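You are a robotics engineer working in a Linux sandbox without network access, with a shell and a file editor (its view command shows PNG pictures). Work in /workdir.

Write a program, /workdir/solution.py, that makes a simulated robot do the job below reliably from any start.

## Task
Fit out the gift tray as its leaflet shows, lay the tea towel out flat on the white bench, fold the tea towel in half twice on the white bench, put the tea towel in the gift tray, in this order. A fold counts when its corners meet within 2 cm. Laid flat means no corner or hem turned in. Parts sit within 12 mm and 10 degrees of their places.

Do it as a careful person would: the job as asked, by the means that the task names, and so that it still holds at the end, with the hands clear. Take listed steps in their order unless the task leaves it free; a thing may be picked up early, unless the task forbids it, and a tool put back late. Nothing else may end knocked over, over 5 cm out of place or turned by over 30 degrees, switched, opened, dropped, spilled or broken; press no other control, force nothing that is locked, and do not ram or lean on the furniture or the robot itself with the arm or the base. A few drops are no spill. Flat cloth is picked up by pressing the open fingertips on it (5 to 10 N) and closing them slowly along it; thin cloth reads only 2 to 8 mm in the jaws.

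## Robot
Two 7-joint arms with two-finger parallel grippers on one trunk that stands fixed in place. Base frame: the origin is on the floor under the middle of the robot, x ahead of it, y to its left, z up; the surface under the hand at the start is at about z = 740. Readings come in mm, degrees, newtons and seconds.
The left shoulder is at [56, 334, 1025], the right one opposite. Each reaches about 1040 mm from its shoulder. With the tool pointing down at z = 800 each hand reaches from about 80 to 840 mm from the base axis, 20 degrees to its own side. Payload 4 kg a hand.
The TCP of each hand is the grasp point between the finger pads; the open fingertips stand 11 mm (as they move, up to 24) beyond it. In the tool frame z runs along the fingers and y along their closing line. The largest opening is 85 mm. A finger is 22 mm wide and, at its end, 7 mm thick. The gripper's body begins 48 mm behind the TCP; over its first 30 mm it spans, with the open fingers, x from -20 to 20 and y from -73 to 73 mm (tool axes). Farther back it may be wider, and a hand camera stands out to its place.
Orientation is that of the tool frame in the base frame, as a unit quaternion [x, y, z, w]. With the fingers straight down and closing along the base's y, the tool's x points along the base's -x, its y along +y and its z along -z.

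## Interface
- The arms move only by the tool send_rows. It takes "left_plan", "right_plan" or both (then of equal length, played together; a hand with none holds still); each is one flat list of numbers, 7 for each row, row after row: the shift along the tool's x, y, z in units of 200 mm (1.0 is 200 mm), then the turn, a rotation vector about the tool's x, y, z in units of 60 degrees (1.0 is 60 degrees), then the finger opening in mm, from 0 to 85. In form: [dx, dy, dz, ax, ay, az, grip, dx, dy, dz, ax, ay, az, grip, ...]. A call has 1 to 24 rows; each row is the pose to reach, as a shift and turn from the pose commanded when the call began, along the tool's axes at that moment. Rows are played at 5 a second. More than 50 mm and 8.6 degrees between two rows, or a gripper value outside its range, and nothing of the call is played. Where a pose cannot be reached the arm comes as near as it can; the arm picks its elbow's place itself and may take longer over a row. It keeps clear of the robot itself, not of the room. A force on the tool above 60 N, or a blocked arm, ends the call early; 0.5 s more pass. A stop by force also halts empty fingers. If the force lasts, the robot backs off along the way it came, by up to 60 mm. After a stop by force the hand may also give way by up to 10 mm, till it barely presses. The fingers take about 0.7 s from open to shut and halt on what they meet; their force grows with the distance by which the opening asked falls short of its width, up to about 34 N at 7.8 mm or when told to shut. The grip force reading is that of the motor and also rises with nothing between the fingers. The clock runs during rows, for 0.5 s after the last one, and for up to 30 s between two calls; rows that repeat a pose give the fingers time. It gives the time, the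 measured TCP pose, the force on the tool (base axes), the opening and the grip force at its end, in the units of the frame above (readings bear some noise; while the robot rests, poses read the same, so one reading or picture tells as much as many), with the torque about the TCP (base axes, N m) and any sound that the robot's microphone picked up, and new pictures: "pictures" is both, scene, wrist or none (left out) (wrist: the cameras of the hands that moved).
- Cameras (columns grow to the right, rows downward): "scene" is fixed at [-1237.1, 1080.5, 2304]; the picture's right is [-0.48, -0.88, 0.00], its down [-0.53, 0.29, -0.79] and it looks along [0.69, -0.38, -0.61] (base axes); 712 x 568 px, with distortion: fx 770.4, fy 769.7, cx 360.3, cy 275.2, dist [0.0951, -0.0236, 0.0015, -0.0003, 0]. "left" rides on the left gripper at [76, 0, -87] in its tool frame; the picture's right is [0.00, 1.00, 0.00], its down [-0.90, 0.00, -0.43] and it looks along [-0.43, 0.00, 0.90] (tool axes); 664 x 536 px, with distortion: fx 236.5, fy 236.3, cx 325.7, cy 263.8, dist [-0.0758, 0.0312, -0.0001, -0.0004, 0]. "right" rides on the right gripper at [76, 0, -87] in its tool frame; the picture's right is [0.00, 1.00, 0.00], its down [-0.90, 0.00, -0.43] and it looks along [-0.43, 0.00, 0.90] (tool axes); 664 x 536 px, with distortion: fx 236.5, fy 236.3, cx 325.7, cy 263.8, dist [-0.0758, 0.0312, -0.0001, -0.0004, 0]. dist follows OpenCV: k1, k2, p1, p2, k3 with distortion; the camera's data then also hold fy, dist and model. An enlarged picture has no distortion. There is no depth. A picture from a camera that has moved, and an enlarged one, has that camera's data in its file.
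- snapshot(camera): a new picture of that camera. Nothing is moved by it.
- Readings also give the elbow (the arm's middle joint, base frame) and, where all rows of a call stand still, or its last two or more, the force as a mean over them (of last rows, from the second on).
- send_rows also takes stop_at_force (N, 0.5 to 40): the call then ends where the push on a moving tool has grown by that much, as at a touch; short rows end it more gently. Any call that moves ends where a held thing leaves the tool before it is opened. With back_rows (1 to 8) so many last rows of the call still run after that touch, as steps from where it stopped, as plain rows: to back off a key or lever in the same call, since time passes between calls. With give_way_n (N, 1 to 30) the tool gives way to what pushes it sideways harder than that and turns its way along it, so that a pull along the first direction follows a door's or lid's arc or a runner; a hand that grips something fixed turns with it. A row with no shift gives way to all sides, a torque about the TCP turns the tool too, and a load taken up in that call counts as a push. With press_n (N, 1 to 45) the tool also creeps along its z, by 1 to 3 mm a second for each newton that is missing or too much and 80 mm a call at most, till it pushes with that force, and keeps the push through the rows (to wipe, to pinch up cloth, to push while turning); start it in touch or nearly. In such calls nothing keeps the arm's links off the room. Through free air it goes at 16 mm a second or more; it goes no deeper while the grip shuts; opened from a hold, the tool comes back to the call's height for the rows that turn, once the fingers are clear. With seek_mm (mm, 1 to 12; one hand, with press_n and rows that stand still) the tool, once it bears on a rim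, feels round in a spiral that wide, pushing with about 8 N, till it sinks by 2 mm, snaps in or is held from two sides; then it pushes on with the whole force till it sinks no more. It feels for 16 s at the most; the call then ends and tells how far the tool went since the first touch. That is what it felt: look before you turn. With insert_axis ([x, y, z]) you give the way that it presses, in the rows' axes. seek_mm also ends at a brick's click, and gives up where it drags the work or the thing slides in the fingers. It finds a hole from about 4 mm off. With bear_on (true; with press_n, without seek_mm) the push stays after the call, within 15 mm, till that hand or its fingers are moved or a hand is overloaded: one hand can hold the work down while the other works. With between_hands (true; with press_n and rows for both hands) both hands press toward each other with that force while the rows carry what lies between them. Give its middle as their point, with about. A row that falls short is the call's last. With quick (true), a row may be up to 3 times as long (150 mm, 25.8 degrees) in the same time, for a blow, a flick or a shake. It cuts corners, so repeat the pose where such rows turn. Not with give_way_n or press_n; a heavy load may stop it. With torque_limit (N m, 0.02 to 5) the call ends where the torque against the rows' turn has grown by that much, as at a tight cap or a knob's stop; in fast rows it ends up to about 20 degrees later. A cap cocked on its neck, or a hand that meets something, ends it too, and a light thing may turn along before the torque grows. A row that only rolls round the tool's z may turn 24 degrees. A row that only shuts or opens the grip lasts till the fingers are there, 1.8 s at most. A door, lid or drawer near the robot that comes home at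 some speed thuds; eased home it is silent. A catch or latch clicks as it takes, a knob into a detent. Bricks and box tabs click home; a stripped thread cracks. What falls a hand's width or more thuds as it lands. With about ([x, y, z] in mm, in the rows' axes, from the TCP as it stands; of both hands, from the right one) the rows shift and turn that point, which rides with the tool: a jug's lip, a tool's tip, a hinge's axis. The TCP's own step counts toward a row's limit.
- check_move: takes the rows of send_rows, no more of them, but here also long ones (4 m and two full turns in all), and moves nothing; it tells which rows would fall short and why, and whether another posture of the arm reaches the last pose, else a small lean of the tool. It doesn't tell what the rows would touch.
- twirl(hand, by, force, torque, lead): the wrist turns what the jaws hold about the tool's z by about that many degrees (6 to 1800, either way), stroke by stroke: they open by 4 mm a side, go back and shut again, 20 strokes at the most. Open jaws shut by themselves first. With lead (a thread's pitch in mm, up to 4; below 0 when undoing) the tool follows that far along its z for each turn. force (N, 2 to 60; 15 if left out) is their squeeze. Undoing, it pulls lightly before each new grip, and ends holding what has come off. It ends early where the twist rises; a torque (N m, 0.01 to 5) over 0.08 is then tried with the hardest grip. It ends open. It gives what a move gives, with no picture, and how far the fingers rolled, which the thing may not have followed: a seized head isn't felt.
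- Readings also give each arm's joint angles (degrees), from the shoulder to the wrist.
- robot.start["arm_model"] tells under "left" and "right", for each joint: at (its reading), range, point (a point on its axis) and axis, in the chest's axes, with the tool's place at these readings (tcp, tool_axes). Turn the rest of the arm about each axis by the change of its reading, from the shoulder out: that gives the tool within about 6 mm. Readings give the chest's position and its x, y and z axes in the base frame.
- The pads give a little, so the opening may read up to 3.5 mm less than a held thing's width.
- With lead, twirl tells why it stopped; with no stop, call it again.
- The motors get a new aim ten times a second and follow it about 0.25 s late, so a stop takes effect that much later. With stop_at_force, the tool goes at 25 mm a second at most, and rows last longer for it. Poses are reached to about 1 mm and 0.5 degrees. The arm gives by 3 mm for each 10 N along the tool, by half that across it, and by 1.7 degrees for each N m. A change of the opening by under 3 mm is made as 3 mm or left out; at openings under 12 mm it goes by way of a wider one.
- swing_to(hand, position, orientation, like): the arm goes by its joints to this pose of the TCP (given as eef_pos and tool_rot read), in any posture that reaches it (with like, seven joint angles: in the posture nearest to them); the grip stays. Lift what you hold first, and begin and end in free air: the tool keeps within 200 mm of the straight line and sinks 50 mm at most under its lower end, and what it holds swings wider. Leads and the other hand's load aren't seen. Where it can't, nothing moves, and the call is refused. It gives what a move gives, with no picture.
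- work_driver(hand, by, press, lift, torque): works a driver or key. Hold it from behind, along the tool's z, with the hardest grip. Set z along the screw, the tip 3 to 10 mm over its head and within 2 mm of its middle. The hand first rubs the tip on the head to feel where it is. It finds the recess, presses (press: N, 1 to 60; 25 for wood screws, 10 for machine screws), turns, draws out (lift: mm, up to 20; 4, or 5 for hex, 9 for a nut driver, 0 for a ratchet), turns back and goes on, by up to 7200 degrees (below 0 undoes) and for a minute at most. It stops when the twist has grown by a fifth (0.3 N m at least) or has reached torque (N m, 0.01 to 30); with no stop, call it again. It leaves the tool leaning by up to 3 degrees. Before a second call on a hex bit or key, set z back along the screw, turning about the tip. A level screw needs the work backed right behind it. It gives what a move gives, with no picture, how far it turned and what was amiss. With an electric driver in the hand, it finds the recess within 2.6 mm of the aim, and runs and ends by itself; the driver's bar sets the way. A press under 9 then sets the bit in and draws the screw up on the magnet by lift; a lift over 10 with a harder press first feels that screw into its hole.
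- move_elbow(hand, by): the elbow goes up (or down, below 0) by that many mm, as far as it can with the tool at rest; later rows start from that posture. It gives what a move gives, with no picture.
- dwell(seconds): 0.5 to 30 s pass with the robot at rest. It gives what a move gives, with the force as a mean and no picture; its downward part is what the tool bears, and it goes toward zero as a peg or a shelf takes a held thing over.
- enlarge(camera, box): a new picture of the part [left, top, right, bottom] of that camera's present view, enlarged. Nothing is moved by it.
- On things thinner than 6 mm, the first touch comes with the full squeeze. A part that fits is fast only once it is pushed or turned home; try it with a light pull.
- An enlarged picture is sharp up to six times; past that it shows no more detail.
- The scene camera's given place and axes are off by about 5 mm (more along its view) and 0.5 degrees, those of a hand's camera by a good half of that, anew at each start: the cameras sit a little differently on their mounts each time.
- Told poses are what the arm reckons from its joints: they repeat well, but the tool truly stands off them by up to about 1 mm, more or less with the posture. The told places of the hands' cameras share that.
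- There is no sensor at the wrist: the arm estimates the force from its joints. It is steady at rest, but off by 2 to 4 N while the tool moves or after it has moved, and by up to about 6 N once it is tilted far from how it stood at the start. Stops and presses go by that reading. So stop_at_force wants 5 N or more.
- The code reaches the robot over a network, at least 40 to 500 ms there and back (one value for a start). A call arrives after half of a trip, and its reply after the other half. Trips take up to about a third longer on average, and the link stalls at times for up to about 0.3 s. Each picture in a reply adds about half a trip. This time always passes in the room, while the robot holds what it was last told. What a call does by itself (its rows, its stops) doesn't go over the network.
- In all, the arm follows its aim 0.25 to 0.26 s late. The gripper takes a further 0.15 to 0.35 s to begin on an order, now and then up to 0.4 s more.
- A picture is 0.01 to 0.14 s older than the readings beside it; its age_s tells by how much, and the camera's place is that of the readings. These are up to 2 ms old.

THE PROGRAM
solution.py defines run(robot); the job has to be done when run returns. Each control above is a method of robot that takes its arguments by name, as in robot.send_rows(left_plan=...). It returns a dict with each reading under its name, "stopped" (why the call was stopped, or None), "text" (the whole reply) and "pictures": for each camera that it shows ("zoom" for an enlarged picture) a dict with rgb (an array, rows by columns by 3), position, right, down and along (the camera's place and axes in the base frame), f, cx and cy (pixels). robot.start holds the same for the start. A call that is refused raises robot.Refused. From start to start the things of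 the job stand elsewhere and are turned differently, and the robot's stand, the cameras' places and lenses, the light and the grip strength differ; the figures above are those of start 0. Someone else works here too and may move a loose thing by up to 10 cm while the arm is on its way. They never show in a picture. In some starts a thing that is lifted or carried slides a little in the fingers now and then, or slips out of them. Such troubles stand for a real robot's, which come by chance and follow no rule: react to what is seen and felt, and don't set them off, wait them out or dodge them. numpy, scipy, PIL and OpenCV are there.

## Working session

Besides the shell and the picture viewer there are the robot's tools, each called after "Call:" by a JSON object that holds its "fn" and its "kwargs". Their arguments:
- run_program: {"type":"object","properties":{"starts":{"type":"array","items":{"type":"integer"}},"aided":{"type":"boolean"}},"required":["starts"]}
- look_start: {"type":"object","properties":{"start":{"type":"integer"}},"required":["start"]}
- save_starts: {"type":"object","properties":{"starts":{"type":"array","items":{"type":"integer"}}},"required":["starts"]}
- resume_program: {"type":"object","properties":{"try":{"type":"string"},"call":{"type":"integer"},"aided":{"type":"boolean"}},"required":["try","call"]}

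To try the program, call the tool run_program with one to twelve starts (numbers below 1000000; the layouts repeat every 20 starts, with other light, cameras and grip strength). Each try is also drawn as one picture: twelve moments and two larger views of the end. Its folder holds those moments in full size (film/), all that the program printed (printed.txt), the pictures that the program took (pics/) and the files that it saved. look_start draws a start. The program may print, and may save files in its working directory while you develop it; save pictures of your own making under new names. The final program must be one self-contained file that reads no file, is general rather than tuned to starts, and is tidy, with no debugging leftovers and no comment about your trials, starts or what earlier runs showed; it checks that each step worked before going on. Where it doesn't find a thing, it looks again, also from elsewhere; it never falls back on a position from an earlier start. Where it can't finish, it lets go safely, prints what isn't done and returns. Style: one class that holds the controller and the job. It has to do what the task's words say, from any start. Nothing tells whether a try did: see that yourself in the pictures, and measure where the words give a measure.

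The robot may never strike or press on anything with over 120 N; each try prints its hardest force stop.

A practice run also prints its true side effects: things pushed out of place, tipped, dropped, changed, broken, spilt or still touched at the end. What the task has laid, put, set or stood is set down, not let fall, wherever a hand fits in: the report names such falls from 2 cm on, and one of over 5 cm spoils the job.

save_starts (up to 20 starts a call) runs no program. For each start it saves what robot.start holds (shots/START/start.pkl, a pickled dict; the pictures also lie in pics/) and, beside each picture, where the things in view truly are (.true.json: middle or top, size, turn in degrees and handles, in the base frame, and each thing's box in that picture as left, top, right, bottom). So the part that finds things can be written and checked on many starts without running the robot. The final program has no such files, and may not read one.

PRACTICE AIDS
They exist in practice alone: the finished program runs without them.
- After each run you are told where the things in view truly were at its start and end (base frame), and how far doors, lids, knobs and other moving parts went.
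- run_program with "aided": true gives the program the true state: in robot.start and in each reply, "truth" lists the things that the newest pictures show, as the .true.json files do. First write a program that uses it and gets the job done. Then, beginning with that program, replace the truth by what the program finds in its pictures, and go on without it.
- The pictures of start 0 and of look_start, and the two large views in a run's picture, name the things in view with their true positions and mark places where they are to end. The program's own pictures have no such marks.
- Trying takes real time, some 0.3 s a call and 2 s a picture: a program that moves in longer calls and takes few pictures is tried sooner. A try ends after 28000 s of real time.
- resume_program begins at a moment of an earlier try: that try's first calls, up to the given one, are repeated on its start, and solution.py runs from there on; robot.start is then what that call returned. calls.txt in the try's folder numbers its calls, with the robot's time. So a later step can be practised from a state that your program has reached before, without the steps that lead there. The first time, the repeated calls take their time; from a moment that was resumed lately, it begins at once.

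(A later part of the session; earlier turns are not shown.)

```bash
cd /workdir/runs; for d in 058_*; do echo "== $d"; grep -E "FLAT|CORNER|FOLD1|TRIAL|hang|KEEP|FOLD2|PINCH|RELAID|STOWED|!!|Traceback" $d/log.txt | cut -c1-210; done | head -c 29000
```

```text
== 058_start100
FLAT t474 foot [-22.  455.8] 1.0
   CORNER NL #221 c0 cut 1.6 z1 off [-2,4]
   CORNER FL #223 c3 cut 1.1 z1 off [0,1]
   CORNER FR #225 c2 cut 0.5 z2 off [1,-2]
   CORNER NR #227 c1 cut 0.6 z1 off [-1,-4]
FOLD1 t530 [315.2 215.7] gap 6 true [8,5] [3,3]
#251 TRIAL seen 37 [263,265] w 5.3 2.0
      hang w 4.3 2.0 [[6,1,-5],[-4,12,-3],[-1,25,4]] length 129
#263 KEEP o42 d0 w 4.3 2.0 -> w 4.3 2.0 on bench [[5,13,3],[-5,15,5],[-5,12,7]]
      hang w 4.0 2.0 [[6,1,-6],[-14,11,-5],[-13,22,4]] length 133
RELAID keep #272 t593 worst 21 stack [[3,15],[-15,16],[-15,13]] z [1,3,6,8] bottom [116,383] top 28 excess [10,6] lack [-2,3]
#280 PINCH par o80 slant0 f10 z[-8,-8] pressed [[4,15],[-15,16],[-13,12]] w 6.9 11.6 -> w 6.9 11.2 [[1,11],[-17,11],[-14,-6]]
      hang w 5.9 11.2 [[7,3,8],[-15,10,12],[-12,17,33]] length 92
RELAID push1 #290 t630 worst 23 stack [[2,1],[-21,1],[-16,-16]] z [1,4,10,8] bottom [115,429] top 39 excess [12,-7] lack [19,19]
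#298 PINCH perp o44 slant0 f10 z[2,2] pressed [[2,1],[-22,2],[-17,-14]] w 5.9 11.2 -> w 3.3 9.9 [[1,3],[-23,4],[-14,-16]]
      hang w 3.3 9.6 [[6,1,3],[-22,50,109],[-15,66,143]] length 159
RELAID push0 #308 t665 worst 81 stack [[-3,28],[-35,-47],[-41,-38]] z [1,1,4,14] bottom [121,399] top 42 excess [19,23] lack [0,-1]
#308 t665 !! worn
#435 t908 !! opposite corners of the tea towel weren't found
FLAT t1127 foot [-22.  455.8] 1.0
   CORNER NL #530 c0 cut 3.2 z1 off [0,2]
   CORNER FL #532 c3 cut 1.3 z1 off [-1,2]
   CORNER FR #534 c2 cut 1.1 z1 off [-2,-1]
   CORNER NR #536 c1 cut 0.6 z1 off [0,-3]
FOLD1 t1185 [316.5 214.5] gap 3 true [8,1] [2,1]
#560 TRIAL seen 46 [253,269] w 7.9 5.0
#567 TRIAL seen 46 [253,268] w 9.9 5.0
#574 TRIAL seen 59 [239,254] w 4.0 5.0
      hang w 3.6 4.3 [[-5,7,-20],[-3,17,8],[12,27,25]] length 122
#586 KEEP o42 d0 w 4.0 4.3 -> w 4.3 3.3 on bench [[-7,26,0],[0,9,5],[8,-1,6]]
      hang w 4.0 3.3 [[-3,1,-19],[-8,13,-14],[8,16,12]] length 125
RELAID keep #595 t1276 worst 29 stack [[-7,29],[-11,32],[1,11]] z [1,1,7,5] bottom [115,373] top 26 excess [5,14] lack [-9,16]
#603 PINCH perp o44 slant0 f10 z[1,1] pressed [[-7,29],[-11,32],[2,11]] w 6.3 2.3 -> w 2.0 2.3 [[-6,29],[-12,31],[0,0]]
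      hang w 2.0 2.3 [[-18,16,-6],[-133,31,-4],[15,59,87]] length 157
RELAID push1 #613 t1313 worst 219 stack [[-33,56],[-168,50],[13,-74]] z [1,1,6,1] bottom [98,402] top 41 excess [43,35] lack [28,111]
#613 t1313 !! worn
FLAT t1571 foot [-22.  455.8] 0.99
   CORNER NL #720 c2 cut 0.3 z1 off [-3,4]
   CORNER FL #722 c1 cut 1.0 z1 off [-1,1]
   CORNER FR #724 c0 cut 0.3 z1 off [0,-1]
   CORNER NR #726 c3 cut 2.1 z1 off [-1,-1]
FOLD1 t1628 [316.9 215.2] gap 7 true [5,-1] [4,6]
#750 TRIAL seen 37 [272,275] w 4.3 3.6
      hang w 4.0 3.6 [[1,1,-4],[0,19,6],[5,29,14]] length 142
FOLD2 #761 t1669 worst 10 stack [[-1,10],[-2,10],[0,6]] z [1,1,5,8] bottom [112,401] top 17 excess [1,5] lack [0,4]
#769 PINCH par o60 slant0 f10 z[-2,-2] pressed [[-1,10],[-2,10],[0,6]] w 11.9 6.9 -> w 11.2 6.9 [[-1,8],[-7,8],[-2,-5]]
      hang w 10.6 5.9 [[31,66,0],[27,87,7],[35,87,32]] length 114
RELAID push1 #780 t1705 worst 86 stack [[68,53],[62,51],[68,31]] z [1,1,5,7] bottom [43,367] top 31 excess [5,1] lack [0,20]
#780 t1705 !! worn
== 058_start101
FLAT t1990 foot [ 21.  344.1] 0.98
   CORNER NL #783 c2 cut 3.4 z6 off [4,5]  IRONED #789 c2 cut 2.2 z5 off [1,5]
   CORNER FL #791 c1 cut 3.6 z1 off [0,-4]
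   CORNER FR #793 c0 cut 2.1 z5 off [-1,-2]  IRONED #799 c0 cut 1.3 z5 off [-1,-3]
   CORNER NR #802 c3 cut 1.1 z8 off [2,-1]  IRONED #808 c3 cut 1.3 z9 off [1,-3]
FOLD1 t2099 [316.7 215.9] gap 5 true [8,14] [1,10]
== 058_start102
FLAT t1644 foot [ -3.  381.7] 0.98
   CORNER NL #696 c0 cut 1.6 z7 off [5,2]  IRONED #698 c0 cut 1.5 z7 off [5,2]
   CORNER FL #700 c3 cut 1.3 z7 off [-2,-2]  IRONED #702 c3 cut 1.2 z7 off [-2,-2]
   CORNER FR #704 c2 cut 1.8 z3 off [-1,0]
   CORNER NR #706 c1 cut 0.4 z10 off [-1,0]  IRONED #712 c1 cut 0.4 z9 off [-1,0]
FOLD1 t1744 [312.2 214.4] gap 2 true [12,2] [3,1]
#744 TRIAL seen 49 [246,269] w 4.0 2.9
      hang w 3.6 2.4 [[4,2,-9],[-10,5,-7],[5,25,8]] length 135
FOLD2 #755 t1788 worst 15 stack [[2,12],[-10,18],[-2,11]] z [1,2,1,12] bottom [102,396] top 22 excess [8,5] lack [-1,3]
#763 PINCH par o80 slant0 f16 z[-8,-9] pressed [[2,11],[-10,17],[-2,11]] w 7.6 6.0 -> w 7.2 5.2 [[0,11],[-12,14],[6,-13]]
      hang w 6.8 5.2 [[2,2,-3],[-6,3,-1],[21,2,57]] length 81
RELAID push1 #773 t1830 worst 43 stack [[3,3],[-5,4],[14,-33]] z [1,4,4,16] bottom [90,426] top 40 excess [5,-37] lack [0,32]
#781 PINCH par o60 slant0 f16 z[-1,-4] pressed [[3,3],[-7,5],[20,-38]] w 16.1 7.9 -> w 14.8 7.2 [[2,4],[-9,5],[22,-40]]
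      hang w 12.8 7.2 [[11,1,4],[0,-1,8],[30,-35,66]] length 50
RELAID push1 #791 t1880 worst 56 stack [[7,-1],[-5,1],[23,-48]] z [1,6,6,13] bottom [88,378] top 38 excess [10,-37] lack [16,40]
#791 t1880 !! worn
== 058_start103
FLAT t1090 foot [ 14.  371.4] 0.99
   CORNER NL #446 c3 cut 0.4 z1 off [-1,2]
   CORNER FL #448 c0 cut 1.0 z1 off [2,2]
   CORNER FR #450 c1 cut 1.6 z1 off [2,1]
   CORNER NR #452 c2 cut 0.5 z6 off [0,0]  IRONED #458 c2 cut 0.5 z5 off [0,0]
FOLD1 t1190 [316.4 215.6] gap 6 true [-5,1] [-4,2]
#488 TRIAL seen 45 [259,258] w 5.0 4.0
      hang w 4.0 3.6 [[-2,3,4],[-3,26,1],[1,34,18]] length 144
#500 KEEP o30 d0 w 4.3 3.6 -> w 4.3 4.0 on bench [[-1,8,0],[-3,12,3],[1,0,8]]
      hang w 4.0 3.6 [[-4,4,1],[-6,15,-1],[-2,23,15]] length 137
RELAID keep #509 t1255 worst 11 stack [[-2,7],[-3,12],[-1,1]] z [1,1,3,7] bottom [117,390] top 15 excess [2,6] lack [-1,11]
#517 PINCH perp o44 slant0 f10 z[2,2] pressed [[-2,7],[-3,12],[0,1]] w 4.3 8.2 -> w 2.6 2.0 [[-3,8],[-6,13],[-2,-10]]
      hang w 2.6 2.0 [[-26,-14,0],[-105,34,0],[-20,66,59]] length 163
RELAID push0 #527 t1300 worst 120 stack [[-41,21],[-117,32],[-23,-44]] z [1,1,1,3] bottom [97,421] top 47 excess [23,35] lack [21,71]
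#527 t1300 !! worn
FLAT t1648 foot [ 14.  369.4] 0.99
   CORNER NL #664 c1 cut 0.2 z1 off [2,2]
   CORNER FL #666 c2 cut 0.8 z5 off [2,1]  IRONED #672 c2 cut 0.8 z5 off [2,1]
   CORNER FR #674 c3 cut 1.6 z7 off [0,-1]  IRONED #680 c3 cut 1.8 z5 off [0,-1]
   CORNER NR #682 c0 cut 0.6 z5 off [-1,-1]  IRONED #688 c0 cut 0.6 z3 off [-1,-1]
FOLD1 t1773 [314.8 215.7] gap 3 true [-3,3] [-6,7]
#719 TRIAL seen 43 [261,275] w 3.6 2.6
      hang w 3.3 2.3 [[-4,19,-3],[-5,23,-3],[6,38,33]] length 141
#731 KEEP o30 d4 w 3.3 2.3 -> w 4.0 3.6 on bench [[-4,5,2],[-5,10,3],[3,-13,4]]
STOWED keep #738 t1838 worst 27 stack [[-9,9],[-8,10],[2,-16]] z [5,7,9,8] bottom [106,38] top 32 excess [0,7] lack [-3,27]
== 058_start105
FLAT t485 foot [ 14.  403.4] 0.99
   CORNER NL #232 c2 cut 1.6 z4 off [-1,0]
   CORNER FL #234 c1 cut 0.8 z1 off [1,2]
   CORNER FR #236 c0 cut 0.5 z2 off [1,-2]
   CORNER NR #238 c3 cut 0.8 z2 off [0,-4]
FOLD1 t544 [330.  229.2] gap 22 true [28,4] [28,36]
#255 t544 !! fold 1 bad
FLAT t838 foot [ 15.  401.5] 1.0
   CORNER NL #385 c2 cut 3.7 z5 off [2,-1]  IRONED #391 c2 cut 3.1 z5 off [1,-1]
   CORNER FL #393 c1 cut 1.8 z3 off [2,0]
   CORNER FR #395 c0 cut 0.7 z4 off [1,-2]
   CORNER NR #397 c3 cut 1.3 z1 off [1,-5]
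FOLD1 t908 [314.8 215.8] gap 3 true [5,3] [-1,4]
#421 TRIAL seen 40 [265,279] w 3.1 3.1
      hang w 3.1 2.8 [[7,11,-4],[-3,18,-1],[-3,39,16]] length 141
#433 KEEP o42 d0 w 3.1 3.1 -> w 3.9 3.1 on bench [[6,11,3],[-1,13,7],[-6,-1,11]]
      hang w 3.6 3.1 [[4,11,-8],[-3,14,-7],[-1,47,13]] length 140
RELAID keep #443 t975 worst 18 stack [[2,18],[-4,20],[-5,12]] z [1,4,6,11] bottom [96,391] top 20 excess [4,6] lack [0,6]
#451 PINCH par o60 slant0 f16 z[-2,-2] pressed [[3,18],[-3,21],[-4,11]] w 8.1 6.4 -> w 7.6 6.4 [[2,18],[-5,20],[-4,2]]
      hang w 7.3 5.6 [[6,16,-12],[-3,20,-10],[1,30,21]] length 88
RELAID push0 #462 t1011 worst 29 stack [[1,17],[-8,20],[-5,-8]] z [1,3,6,14] bottom [112,405] top 36 excess [3,0] lack [2,24]
#470 PINCH par o80 slant10 f10 z[-8,-7] pressed [[2,17],[-7,20],[-8,-10]] w 8.7 6.7 -> w 8.1 6.7 [[0,18],[-10,20],[-6,-11]]
      hang w 8.1 6.4 [[13,20,13],[2,24,17],[11,27,60]] length 84
RELAID push0 #481 t1057 worst 43 stack [[14,-9],[3,-8],[6,-41]] z [1,4,8,14] bottom [101,418] top 43 excess [2,-15] lack [1,39]
#489 PINCH par o60 slant10 f10 z[-2,-1] pressed [[14,-9],[3,-9],[1,-43]] w 8.7 7.6 -> w 8.4 7.6 [[13,-10],[-1,-6],[0,-33]]
      hang w 8.1 7.3 [[20,25,16],[10,39,23],[14,39,75]] length 76
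RELAID push0 #500 t1099 worst 44 stack [[16,-12],[3,-9],[4,-42]] z [1,4,7,16] bottom [103,385] top 43 excess [9,-23] lack [4,42]
#508 PINCH perp o44 slant0 f10 z[2,5] pressed [[16,-13],[2,-8],[2,-40]] w 6.4 3.6 -> w 2.5 2.8 [[16,-13],[-10,-9],[-1,-45]]
STOWED push1 #516 t1136 worst 208 stack [[-63,63],[-212,1],[-32,-103]] z [5,70,28,10] bottom [121,47] top 74 REFUSED
#516 t1136 !! worn
FLAT t1468 foot [ 14.  403.4] 0.98
   CORNER NL #667 c0 cut 2.4 z7 off [1,-2]  IRONED #673 c0 cut 1.4 z5 off [0,0]
   CORNER FL #675 c3 cut 1.0 z1 off [1,1]
   CORNER FR #677 c2 cut 1.0 z5 off [2,-3]  IRONED #683 c2 cut 0.4 z5 off [4,-6]
   CORNER NR #685 c1 cut 0.6 z1 off [1,-4]
FOLD1 t1544 [315. 216.] gap 3 true [6,3] [2,3]
#709 TRIAL seen 43 [261,274] w 3.1 3.1
      hang w 3.1 3.1 [[9,9,-3],[7,17,11],[0,42,20]] length 143
FOLD2 #720 t1586 worst 13 stack [[10,5],[5,8],[-5,2]] z [1,4,9,13] bottom [108,399] top 31 excess [2,3] lack [-2,6]
#728 PINCH par o80 slant0 f16 z[-8,-9] pressed [[10,5],[5,8],[-3,2]] w 7.3 7.3 -> w 6.7 5.6 [[8,5],[-4,6],[-5,-10]]
      hang w 6.7 5.6 [[9,7,9],[-1,16,13],[-4,29,37]] length 79
RELAID push0 #739 t1636 worst 21 stack [[7,1],[-7,5],[-11,-10]] z [1,6,13,17] bottom [113,407] top 43 excess [9,-28] lack [12,15]
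#747 PINCH perp o44 slant0 f16 z[6,3] pressed [[7,0],[-6,4],[-12,-10]] w 8.1 7.3 -> w 5.3 5.9 [[2,-14],[-6,-5],[-7,-12]]
      hang w 4.8 5.9 [[30,10,176],[17,20,181],[19,9,198]] length 157
RELAID push1 #758 t1673 worst 122 stack [[6,-122],[11,-79],[15,-63]] z [1,8,1,14] bottom [94,412] top 43 excess [2,13] lack [-22,59]
#758 t1673 !! worn
== 058_start108
#275 t687 !! the tea towel wasn't pinched up
FLAT t1005 foot [ -5.  363.5] 1.0
   CORNER NL #395 c1 cut 2.0 z1 off [0,-4]
   CORNER FL #397 c2 cut 0.8 z3 off [0,1]
   CORNER FR #399 c3 cut 0.4 z1 off [2,-2]
   CORNER NR #401 c0 cut 0.7 z4 off [2,-4]
FOLD1 t1075 [316.5 216. ] gap 4 true [-5,9] [-8,11]
#425 TRIAL seen 45 [260,262] w 4.0 2.0
      hang w 3.6 2.0 [[0,3,-1],[4,11,-2],[-2,22,17]] length 143
#438 KEEP o42 d4 w 4.0 2.3 -> w 5.0 3.3 on bench [[1,10,2],[6,13,3],[0,-2,5]]
      hang w 5.0 3.3 [[-2,3,-2],[-2,10,-2],[-9,20,15]] length 133
RELAID keep #447 t1147 worst 10 stack [[-1,8],[1,9],[-6,1]] z [1,2,4,6] bottom [77,385] top 16 excess [0,4] lack [0,7]
#455 PINCH par o60 slant10 f16 z[-1,-3] pressed [[-1,8],[0,9],[-7,2]] w 11.6 5.0 -> w 10.6 5.0 [[-2,7],[-1,9],[-7,-7]]
      hang w 10.9 4.3 [[3,0,6],[4,16,13],[-2,11,32]] length 113
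RELAID push1 #465 t1189 worst 21 stack [[1,-1],[0,-3],[-6,-20]] z [1,2,7,6] bottom [78,426] top 26 excess [0,0] lack [6,20]
#473 PINCH par o60 slant0 f10 z[0,-1] pressed [[1,-1],[-1,-2],[-8,-19]] w 6.9 5.3 -> w 6.9 5.3 [[1,-2],[-13,1],[-13,-26]]
      hang w 5.9 5.3 [[5,32,7],[-13,44,14],[-6,42,51]] length 115
RELAID push0 #483 t1230 worst 38 stack [[3,-7],[-19,-6],[-11,-36]] z [1,2,8,8] bottom [75,428] top 42 excess [8,-10] lack [14,38]
#492 PINCH perp o44 slant0 f10 z[4,2] pressed [[2,-7],[-19,-4],[-12,-36]] w 0.0 3.3 -> w 0.0 2.6 [[1,-5],[-23,0],[-17,-32]]
#493 t1255 !! the tea towel was lost on the way
#651 t1687 !! the tea towel was lost on the way
== 058_start109
FLAT t493 foot [ 13.  347.3] 0.98
   CORNER NL #217 c3 cut 2.1 z10 off [3,-1]  IRONED #224 c3 cut 1.7 z10 off [2,-1]
   CORNER FL #226 c0 cut 1.0 z3 off [1,2]
   CORNER FR #228 c1 cut 3.5 z2 off [-1,0]
   CORNER NR #230 c2 cut 1.0 z1 off [-3,-5]
FOLD1 t597 [314. 215.] gap 4 true [-4,5] [-1,9]
#261 TRIAL seen 45 [260,260] w 4.4 3.6
      hang w 4.0 3.6 [[3,4,2],[2,15,3],[-1,34,19]] length 146
#273 KEEP o30 d4 w 4.4 3.6 -> w 4.8 4.0 on bench [[2,6,2],[2,8,4],[0,-3,13]]
      hang w 4.8 4.0 [[0,5,1],[2,12,0],[-2,33,16]] length 137
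RELAID keep #282 t662 worst 14 stack [[2,5],[3,7],[-1,-2]] z [1,3,4,15] bottom [90,387] top 17 excess [2,5] lack [2,7]
#290 PINCH par o60 slant10 f16 z[-1,-2] pressed [[2,5],[2,7],[-2,-2]] w 10.8 8.0 -> w 8.4 7.2 [[-1,5],[-4,7],[-7,-10]]
      hang w 6.4 6.8 [[-7,11,3],[-12,24,11],[-16,46,36]] length 108
RELAID push0 #300 t704 worst 33 stack [[1,-12],[-10,-14],[-12,-28]] z [1,4,6,14] bottom [98,439] top 31 excess [8,-13] lack [15,28]
#308 PINCH par o60 slant0 f10 z[-1,-1] pressed [[1,-12],[-10,-14],[-11,-29]] w 13.2 6.4 -> w 13.2 5.2 [[0,-14],[-8,-25],[-9,-41]]
      hang w 12.0 5.2 [[-1,0,19],[-8,17,40],[-8,21,66]] length 86
RELAID push0 #318 t749 worst 48 stack [[-2,-16],[-11,-27],[-14,-44]] z [1,3,5,17] bottom [100,400] top 44 excess [10,-20] lack [11,43]
#326 PINCH par o60 slant10 f16 z[-1,-2] pressed [[-2,-16],[-11,-28],[-15,-44]] w 13.6 4.8 -> w 11.2 4.4 [[-3,-15],[-13,-28],[-22,-35]]
      hang w 10.4 4.4 [[6,3,23],[4,20,46],[-7,1,107]] length 75
RELAID push1 #336 t790 worst 45 stack [[-1,-16],[-13,-25],[-17,-40]] z [1,4,5,15] bottom [110,387] top 44 excess [15,-28] lack [15,43]
#344 PINCH perp o44 slant0 f16 z[5,1] pressed [[-2,-16],[-14,-23],[-14,-38]] w 14.8 10.0 -> w 8.0 8.4 [[-17,-11],[-25,-17],[-24,-31]]
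STOWED push1 #352 t828 worst 32 stack [[-8,-6],[-18,-9],[-19,-26]] z [5,9,9,11] bottom [131,-2] top 43 excess [8,4] lack [7,48]
FLAT t1444 foot [ 14.  345.4] 0.99
   CORNER NL #610 c0 cut 1.3 z8 off [1,2]  IRONED #616 c0 cut 0.6 z7 off [1,3]
   CORNER FL #618 c3 cut 2.0 z1 off [2,0]
   CORNER FR #620 c2 cut 1.0 z1 off [1,-4]
   CORNER NR #622 c1 cut 1.2 z1 off [-2,-3]
FOLD1 t1550 [315.  214.5] gap 1 true [3,6] [3,5]
#654 TRIAL seen 41 [264,266] w 4.0 3.6
      hang w 3.6 3.6 [[3,6,-8],[-3,17,-5],[3,21,7]] length 134
#666 KEEP o30 d0 w 4.0 3.6 -> w 3.6 4.0 on bench [[0,11,0],[-2,12,6],[2,4,15]]
STOWED keep #673 t1614 worst 16 stack [[-4,15],[0,5],[2,0]] z [5,5,13,21] bottom [118,25] top 24 excess [4,22] lack [-5,14]
FLAT t1888 foot [ 13.  347.3] 0.99
   CORNER NL #780 c0 cut 1.4 z5 off [2,2]  IRONED #786 c0 cut 1.4 z5 off [2,3]
   CORNER FL #788 c3 cut 2.6 z9 off [0,0]  IRONED #794 c3 cut 1.5 z8 off [2,1]
   CORNER FR #796 c2 cut 0.3 z2 off [0,-3]
   CORNER NR #798 c1 cut 0.5 z1 off [-1,-3]
== 058_start111
FLAT t523 foot [ -5.  429.5] 0.98
   CORNER NL #234 c1 cut 3.1 z1 off [-2,1]
   CORNER FL #236 c2 cut 0.9 z3 off [0,3]
   CORNER FR #238 c3 cut 2.3 z1 off [0,3]
   CORNER NR #240 c0 cut 2.2 z1 off [2,0]
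FOLD1 t586 [316.5 216. ] gap 4 true [-2,-2] [-5,7]
#264 TRIAL seen 59 [246,277] w 3.2 3.8
      hang w 2.9 3.8 [[-18,13,-22],[-18,19,-21],[-12,35,10]] length 123
#276 KEEP o30 d4 w 2.6 3.8 -> w 3.8 4.5 on bench [[-20,34,0],[-20,33,5],[-15,10,4]]
STOWED keep #283 t652 worst 34 stack [[-17,30],[-17,31],[-15,14]] z [5,5,9,8] bottom [127,9] top 38 excess [9,8] lack [-4,16]
#322 t730 !! the hanging tea towel's lowest corner wasn't seen
#374 t837 !! the hanging tea towel's lowest corner wasn't seen
#421 t943 !! the hanging tea towel's lowest corner wasn't seen
#469 t1049 !! the hanging tea towel's lowest corner wasn't seen
#516 t1147 !! the hanging tea towel's lowest corner wasn't seen
#563 t1248 !! the hanging tea towel's lowest corner wasn't seen
#612 t1355 !! the hanging tea towel's lowest corner wasn't seen
#663 t1463 !! the hanging tea towel's lowest corner wasn't seen
#709 t1558 !! the hanging tea towel's lowest corner wasn't seen
== 058_start113
FLAT t967 foot [-12.  440.8] 0.96
   CORNER NL #412 c2 cut 0.3 z11 off [0,0]  IRONED #418 c2 cut 0.7 z10 off [0,0]
   CORNER FL #420 c1 cut 2.0 z5 off [0,1]  IRONED #426 c1 cut 1.8 z7 off [5,0]
   CORNER FR #428 c0 cut 1.5 z1 off [-1,0]
   CORNER NR #430 c3 cut 0.6 z5 off [2,-1]  IRONED #436 c3 cut 1.4 z1 off [-3,-1]
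FOLD1 t1061 [319.5 216. ] gap 6 true [3,10] [0,3]
#459 TRIAL seen 31 [269,273] w 4.3 3.9
      hang w 3.9 3.5 [[6,1,0],[-1,11,-2],[7,30,14]] length 141
FOLD2 #470 t1107 worst 21 stack [[5,5],[-1,10],[0,5]] z [1,1,3,22] bottom [105,402] top 22 excess [2,4] lack [-1,3]
#479 PINCH perp o44 slant0 f10 z[3,3] pressed [[5,5],[-2,10],[0,3]] w 0.0 6.6 -> w 0.0 2.0 [[4,6],[-2,10],[-4,0]]
#480 t1129 !! the tea towel was lost on the way
FLAT t1589 foot [-13.  442.7] 0.98
   CORNER NL #667 c2 cut 1.2 z11 off [1,2]  IRONED #673 c2 cut 1.0 z11 off [-1,3]
   CORNER FL #675 c1 cut 0.2 z7 off [0,2]  IRONED #681 c1 cut 0.3 z7 off [0,4]
   CORNER FR #683 c0 cut 0.8 z1 off [1,-2]
   CORNER NR #685 c3 cut 0.4 z1 off [-1,-2]
FOLD1 t1674 [315.7 216. ] gap 3 true [8,9] [-1,8]
#708 TRIAL seen 46 [250,276] w 4.3 4.3
      hang w 3.9 4.3 [[2,5,-22],[-1,26,-22],[-4,43,-4]] length 122
#720 KEEP o42 d0 w 3.9 4.3 -> w 3.9 3.9 on bench [[0,22,0],[-3,26,5],[-9,17,19]]
      hang w 3.5 3.5 [[6,5,-10],[0,21,-11],[-2,39,5]] length 130
RELAID keep #729 t1740 worst 23 stack [[-4,23],[-5,25],[-6,14]] z [1,1,5,19] bottom [113,384] top 19 excess [2,7] lack [-1,8]
#737 PINCH par o80 slant0 f16 z[-8,-9] pressed [[-3,23],[-4,25],[-7,13]] w 10.9 87.8 -> w 10.1 72.2 [[-3,21],[-4,23],[-2,6]]
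#738 t1800 !! the tea towel was lost on the way
== 058_start115
#334 t801 !! the tea towel was lost on the way
FLAT t1138 foot [  8.  320.8] 0.99
   CORNER NL #465 c3 cut 2.1 z3 off [-2,1]
   CORNER FL #467 c0 cut 1.6 z2 off [1,1]
   CORNER FR #469 c1 cut 4.8 z3 off [-2,2]  IRONED #475 c1 cut 4.8 z3 off [0,0]
   CORNER NR #477 c2 cut 1.7 z1 off [2,0]
FOLD1 t1235 [318.  214.5] gap 4 true [-11,2] [-7,6]
#508 TRIAL seen 48 [255,275] w 2.8 3.6
      hang w 2.8 3.6 [[-155,-77,-43],[-102,-43,-43],[-16,70,1]] length 125
#520 KEEP o30 d4 w 2.8 3.6 -> w 3.6 4.0 on bench [[-154,-3,0],[-110,45,3],[-11,5,4]]
      hang w 3.2 3.6 [[-168,-68,-34],[-112,-35,-33],[-8,50,12]] length 132
RELAID keep #529 t1305 worst 132 stack [[-132,-3],[-117,48],[-2,1]] z [1,1,3,8] bottom [54,384] top 33 excess [34,50] lack [-1,0]
#529 t1305 !! worn
#606 t1462 !! the hanging tea towel's lowest corner wasn't seen
#619 t1499 !! the tea towel isn't on the bench
#628 t1513 !! the tea towel isn't on the bench
#637 t1530 !! the tea towel isn't on the bench
#646 t1544 !! the tea towel isn't on the bench
#655 t1557 !! the tea towel isn't on the bench
#664 t1570 !! the tea towel isn't on the bench
#673 t1584 !! the tea towel isn't on the bench
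#682 t1598 !! the tea towel isn't on the bench
#691 t1611 !! the tea towel isn't on the bench
#700 t1625 !! the tea towel isn't on the bench
#709 t1639 !! the tea towel isn't on the bench
#718 t1652 !! the tea towel isn't on the bench
== 058_start116
FLAT t480 foot [  2.  324.2] 1.0
   CORNER NL #229 c1 cut 0.6 z1 off [-1,5]
   CORNER FL #231 c2 cut 0.4 z4 off [0,1]
   CORNER FR #233 c3 cut 1.4 z2 off [-1,-2]
   CORNER NR #235 c0 cut 0.6 z6 off [-3,-2]  IRONED #241 c0 cut 0.5 z5 off [-3,-3]
FOLD1 t574 [310.5 216. ] gap 6 true [-4,6] [-10,8]
#273 TRIAL seen 48 [254,270] w 3.5 3.2
      hang w 3.2 3.5 [[3,7,0],[-1,31,-31],[10,29,7]] length 128
FOLD2 #284 t618 worst 38 stack [[0,8],[3,42],[13,5]] z [1,2,1,2] bottom [45,385] top 24 excess [6,23] lack [-11,30]
#292 PINCH par o60 slant0 f16 z[-3,-2] pressed [[0,9],[3,43],[13,6]] w 14.0 8.1 -> w 12.7 6.8 [[-2,6],[0,39],[9,-2]]
      hang w 12.7 5.9 [[1,5,11],[4,17,-15],[11,12,25]] length 98
RELAID push0 #302 t653 worst 38 stack [[4,-13],[6,18],[13,-20]] z [1,3,1,4] bottom [37,421] top 31 excess [6,-7] lack [-6,33]
#310 PINCH par o80 slant0 f10 z[-8,-7] pressed [[4,-13],[5,18],[13,-18]] w 9.2 8.1 -> w 8.9 7.6 [[4,-16],[8,15],[15,-22]]
      hang w 8.4 7.3 [[4,4,23],[2,6,-3],[9,-4,95]] length 62
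RELAID push1 #320 t696 worst 43 stack [[4,-16],[3,16],[16,-25]] z [1,3,1,7] bottom [35,394] top 41 excess [5,-28] lack [-12,35]
#328 PINCH perp o44 slant0 f16 z[3,1] pressed [[6,-18],[2,11],[15,-28]] w 7.6 3.5 -> w 4.1 2.7 [[1,-40],[8,-19],[7,-65]]
      hang w 3.5 2.7 [[84,48,160],[88,72,143],[99,46,173]] length 164
RELAID push1 #338 t737 worst 125 stack [[7,-125],[19,-86],[22,-116]] z [1,3,1,1] bottom [15,440] top 48 excess [-12,33] lack [-13,75]
#338 t737 !! worn
FLAT t1063 foot [  2.  324.2] 0.99
   CORNER NL #474 c2 cut 0.6 z1 off [-2,1]
   CORNER FL #476 c1 cut 2.0 z6 off [-2,2]  IRONED #482 c1 cut 2.2 z5 off [-1,2]
   CORNER FR #484 c0 cut 0.6 z6 off [-2,-2]  IRONED #490 c0 cut 1.1 z6 off [-1,-1]
   CORNER NR #492 c3 cut 2.3 z3 off [0,1]
FOLD1 t1140 [314.4 212.1] gap 12 true [8,-5] [8,3]
#516 TRIAL seen 60 [234,255] w 3.5 3.2
      hang w 3.5 3.2 [[-3,17,-11],[-3,19,-1],[7,28,11]] length 126
#528 KEEP o42 d0 w 3.5 3.2 -> w 3.5 3.2 on bench [[-6,22,2],[-2,17,9],[4,6,3]]
      hang w 3.5 3.2 [[-7,19,-20],[-3,18,-7],[6,25,6]] length 128
RELAID keep #537 t1201 worst 28 stack [[-8,27],[-5,23],[2,13]] z [1,2,10,4] bottom [56,375] top 27 excess [5,8] lack [-6,11]
#545 PINCH par o60 slant10 f10 z[-1,-2] pressed [[-7,26],[-5,22],[2,12]] w 11.1 7.6 -> w 10.5 7.3 [[-8,25],[-7,21],[0,4]]
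      hang w 8.9 4.9 [[-7,16,-12],[-9,19,-4],[2,19,20]] length 93
RELAID push1 #555 t1241 worst 21 stack [[-7,19],[-11,15],[-1,-2]] z [1,3,13,4] bottom [50,408] top 30 excess [4,5] lack [-4,18]
#563 PINCH perp o44 slant0 f16 z[0,2] pressed [[-6,19],[-9,16],[0,-2]] w 8.4 3.2 -> w 7.3 3.2 [[-4,22],[-10,20],[-2,-4]]
      hang w 7.3 3.2 [[30,10,-7],[-32,42,-24],[-18,35,3]] length 44
RELAID push0 #573 t1284 worst 65 stack [[9,40],[-55,25],[-27,21]] z [1,7,4,25] bottom [30,359] top 41 excess [14,2] lack [36,27]
#573 t1284 !! worn
FLAT t1585 foot [  5.  320.5] 0.99
   CORNER NL #704 c3 cut 4.2 z11 off [1,-2]  IRONED #710 c3 cut 3.4 z9 off [0,0]
   CORNER FL #712 c0 cut 0.9 z2 off [0,1]
   CORNER FR #714 c1 cut 2.0 z1 off [-2,0]
   CORNER NR #716 c2 cut 0.4 z6 off [-2,-4]  IRONED #722 c2 cut 0.4 z6 off [-2,-3]
FOLD1 t1693 [311.8 214.3] gap 6 true [-11,4] [-13,6]
#754 TRIAL seen 44 [255,271] w 2.7 3.2
      hang w 2.7 3.2 [[-149,-82,-38],[-108,14,-41],[-7,48,-2]] length 126
#766 KEEP o42 d0 w 2.7 3.2 -> w 2.4 2.7 on bench [[-136,-3,2],[-168,110,0],[-5,10,10]]
      hang w 2.4 2.7 [[-160,-99,-30],[-144,3,-32],[-9,45,1]] length 134
RELAID keep #775 t1758 worst 224 stack [[-154,-23],[-201,115],[-5,6]] z [1,1,1,11] bottom [43,387] top 27 excess [28,93] lack [-1,-1]
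#775 t1758 !! worn
== 058_start118
FLAT t927 foot [  0. 386.] 0.98
   CORNER NL #417 c0 cut 2.3 z4 off [2,1]
   CORNER FL #419 c3 cut 2.0 z1 off [4,2]
   CORNER FR #421 c2 cut 1.0 z3 off [3,2]
   CORNER NR #423 c1 cut 0.6 z1 off [3,1]
FOLD1 t982 [315. 216.] gap 4 true [9,5] [-1,-2]
#447 TRIAL seen 29 [271,276] w 3.2 3.2
      hang w 2.8 2.8 [[5,6,-6],[6,25,8],[11,47,20]] length 141
#459 KEEP o30 d0 w 3.2 3.2 -> w 2.8 3.2 on bench [[2,14,1],[1,13,10],[7,4,6]]
      hang w 2.4 3.2 [[1,0,-9],[1,20,-2],[4,31,10]] length 143
RELAID keep #468 t1045 worst 19 stack [[-1,19],[-2,19],[1,12]] z [1,1,10,8] bottom [103,386] top 17 excess [2,5] lack [-1,5]
#476 PINCH par o60 slant10 f16 z[-3,-3] pressed [[0,18],[-2,18],[1,12]] w 6.8 5.6 -> w 6.8 5.6 [[-1,18],[-3,17],[1,1]]
      hang w 6.0 5.6 [[28,33,5],[33,46,16],[38,48,40]] length 116
RELAID push1 #486 t1079 worst 55 stack [[42,36],[44,33],[47,16]] z [1,1,12,7] bottom [61,388] top 42 excess [1,-4] lack [-5,19]
#486 t1079 !! worn
FLAT t1753 foot [  0. 386.] 0.97
   CORNER NL #789 c1 cut 5.0 z10 off [2,-3]  IRONED #795 c1 cut 4.5 z11 off [2,-3]
   CORNER FL #797 c2 cut 1.6 z6 off [2,4]  IRONED #803 c2 cut 1.4 z6 off [2,4]
   CORNER FR #805 c3 cut 1.0 z1 off [2,0]
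   CORNER NR #807 c0 cut 2.7 z8 off [5,2]  IRONED #813 c0 cut 1.7 z7 off [4,1]
FOLD1 t1847 [316.5 216.1] gap 7 true [-1,4] [-4,12]
#839 TRIAL seen 36 [263,270] w 2.0 3.2
      hang w 2.0 2.8 [[-184,-94,-19],[-128,-84,-26],[-9,23,17]] length 142
```

```bash
cd /workdir/runs; awk '/#529 t1305 !!/{f=1} f' 058_start115/log.txt | head -40 | cut -c1-220; echo; awk '/#283 t652/{f=1} f' 058_start111/log.txt | head -50 | cut -c1-220
```

```text
#529 t1305 !! worn
#532 t1312 fetch () -> None
#536 t1317 lookl [249,210] a0 ['249/179']  m4 | 0.31 [[254,250,1],[122,247,1],[137,298,3],[252,251,8]] [132,124,7,53,126,130]
#540   pinch l [214,232] y270 l0 z-0 w11.2>10.8
#553 t1362  low l z1495 err [25,17,5] [47,7,-443]
#556   grab L435 w3.2
#568 t1401  low r z1490 err [2,-3,2] [-61,10,-465]
#571   grab L451 w2.0
   #577 stopped: in row 7 (left hand): the arm was blocked
   #579 short left [ 495.  272. 1496.] for [ 508.  280. 1518.] [-54. -12. -34.  57. -31.  75. 107.]
   #580 stopped: in row 3 (left hand): the arm was blocked
   #582 short left [ 463.  260. 1489.] for [ 473.  261. 1506.] [-54.  -5. -44.  43. -20.  92.  99.]
   #585 stopped: in row 2 (left hand): the arm was blocked
   #588 short left [ 437.  264. 1509.] for [ 439.  264. 1533.] [ -2.  12. -48.   7.  32. 120.  88.]
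   #591 short left [ 438.  263. 1508.] for [ 438.  263. 1542.] [ -2.  13. -47.   7.  32. 120.  88.]
   #594 short left [ 438.  263. 1508.] for [ 438.  263. 1542.] [ -2.  13. -47.   7.  32. 120.  88.]
   #597 short left [ 438.  263. 1508.] for [ 438.  263. 1542.] [ -2.  13. -47.   7.  32. 120.  88.]
   #600 short left [ 438.  262. 1510.] for [ 438.  262. 1542.] [ -1.  12. -45.   6.  30. 120.  88.]
   #603 short left [ 438.  262. 1509.] for [ 438.  262. 1542.] [ -1.  12. -45.   6.  30. 120.  88.]
   #606 short left [ 438.  262. 1509.] for [ 438.  262. 1542.] [ -1.  12. -45.   6.  30. 120.  88.]
#606 t1462 !! the hanging tea towel's lowest corner wasn't seen
   #608 short right [ 316.  218. 1055.] for [ 321.  225. 1079.] [ 66.  38. -12. 133. -21. -84.   9.]
   #610 stopped: in row 17 (left hand): the arm was blocked
#619 t1499 !! the tea towel isn't on the bench
#622 t1505 fetch () -> None
#628 t1513 !! the tea towel isn't on the bench
#631 t1523 fetch () -> None
#637 t1530 !! the tea towel isn't on the bench
#640 t1536 fetch () -> None
#646 t1544 !! the tea towel isn't on the bench
#649 t1550 fetch () -> None
#655 t1557 !! the tea towel isn't on the bench
#658 t1563 fetch () -> None
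#664 t1570 !! the tea towel isn't on the bench
#667 t1576 fetch () -> None
#673 t1584 !! the tea towel isn't on the bench
#676 t1590 fetch () -> None
#682 t1598 !! the tea towel isn't on the bench
#685 t1604 fetch () -> None
#691 t1611 !! the tea towel isn't on the bench

STOWED keep #283 t652 worst 34 stack [[-17,30],[-17,31],[-15,14]] z [5,5,9,8] bottom [127,9] top 38 excess [9,8] lack [-4,16]
#290   pinch l [196,-169] y269 l0 z2 w7.0>6.7
#322 t730 !! the hanging tea towel's lowest corner wasn't seen
#332 t763 fetch () -> None
#336 t769 lookl [128,199] a33 ['171/257']  m1 | 0.15 [[268,159,3],[249,131,1],[185,171,1],[257,161,1]] [33,72,11,75,83,31]
#340   pinch l [236,167] y178 l0 z1 w8.3>4.5
#374 t837 !! the hanging tea towel's lowest corner wasn't seen
#384 t872 lookl [166,141] a-20 []  m1 | 0.14 [[195,190,2],[189,196,3],[128,204,1],[198,212,10]] [8,71,23,61,68,19]
#388   pinch l [228,301] y253 l0 z2 w8.3>6.1
#421 t943 !! the hanging tea towel's lowest corner wasn't seen
#432 t982 lookl [168,166] a29 []  m1 | 0.17 [[168,290,5],[204,305,2],[229,181,1],[168,265,1]] [39,103,25,126,124,53]
#436   pinch l [136,247] y199 l0 z1 w9.3>7.0
#469 t1049 !! the hanging tea towel's lowest corner wasn't seen
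#479 t1081 lookl [202,142] a13 []  m1 | 0.15 [[268,215,5],[240,162,1],[146,182,1],[210,209,1]] [60,69,58,96,126,55]
#483   pinch l [182,204] y119 l0 z7 w9.0>6.7
#516 t1147 !! the hanging tea towel's lowest corner wasn't seen
#526 t1183 lookl [159,154] a28 []  m1 | 0.14 [[249,190,1],[205,133,1],[162,177,1],[194,182,2]] [72,32,55,61,87,50]
#530   pinch l [199,219] y101 l0 z5 w10.9>8.3
#563 t1248 !! the hanging tea towel's lowest corner wasn't seen
#574 t1287 lookl [144,161] a43 []  m2 | 0.13 [[236,181,1],[208,123,1],[154,181,1],[223,169,5]] [64,70,18,79,82,48]
#578   pinch l [237,130] y158 l0 z2 w6.1>5.8
#612 t1355 !! the hanging tea towel's lowest corner wasn't seen
#623 t1393 lookl [206,138] a38 []  m2 | 0.15 [[198,239,8],[159,218,21],[73,214,15],[171,234,1]] [46,100,28,86,127,28]
#627   pinch l [217,221] y114 l0 z1 w8.0>4.8
#663 t1463 !! the hanging tea towel's lowest corner wasn't seen
#673 t1495 lookl [148,148] a43 []  m3 | 0.13 [[170,231,18],[160,161,25],[137,175,9],[152,205,1]] [71,34,35,31,65,50]
#677   pinch l [139,171] y151 l0 z4 w9.9>6.1
#709 t1558 !! the hanging tea towel's lowest corner wasn't seen
#720 t1596 lookl [158,138] a14 []  m2 | 0.14 [[227,182,1],[200,202,45],[168,226,30],[167,231,1]] [55,29,77,42,79,62]
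#724   pinch l [119,199] y186 l0 z-1 w2.9>2.9
#744 t1651  low l z1450 err [-2,5,1] [-37,-23,-414]
#747   grab L399 w1.9
#756 t1681  low r z1524 err [-18,24,2] [28,-10,-480]
#759   grab L464 w1.9
      stretch 455 -> 496
#772 t1715 lookr [244,506] a-7 ['412/16']  m8 | 0.56 [[268,328,12],[21,36,8],[277,204,1],[59,550,31]] [382,410,305,306,124,515]
#776   pinch r [245,222] y215 l11 z1 w2.9>2.6
      LAY -1
      stretch 351 -> 368
#791 t1758 lookl [272,423] a-9 ['396/32', '425/14'] n[24,70] m12 | 0.82 [[339,393,13],[277,7,1],[70,24,3],[95,442,9]] [391,418,248,207,456,471]
TIME UP
```

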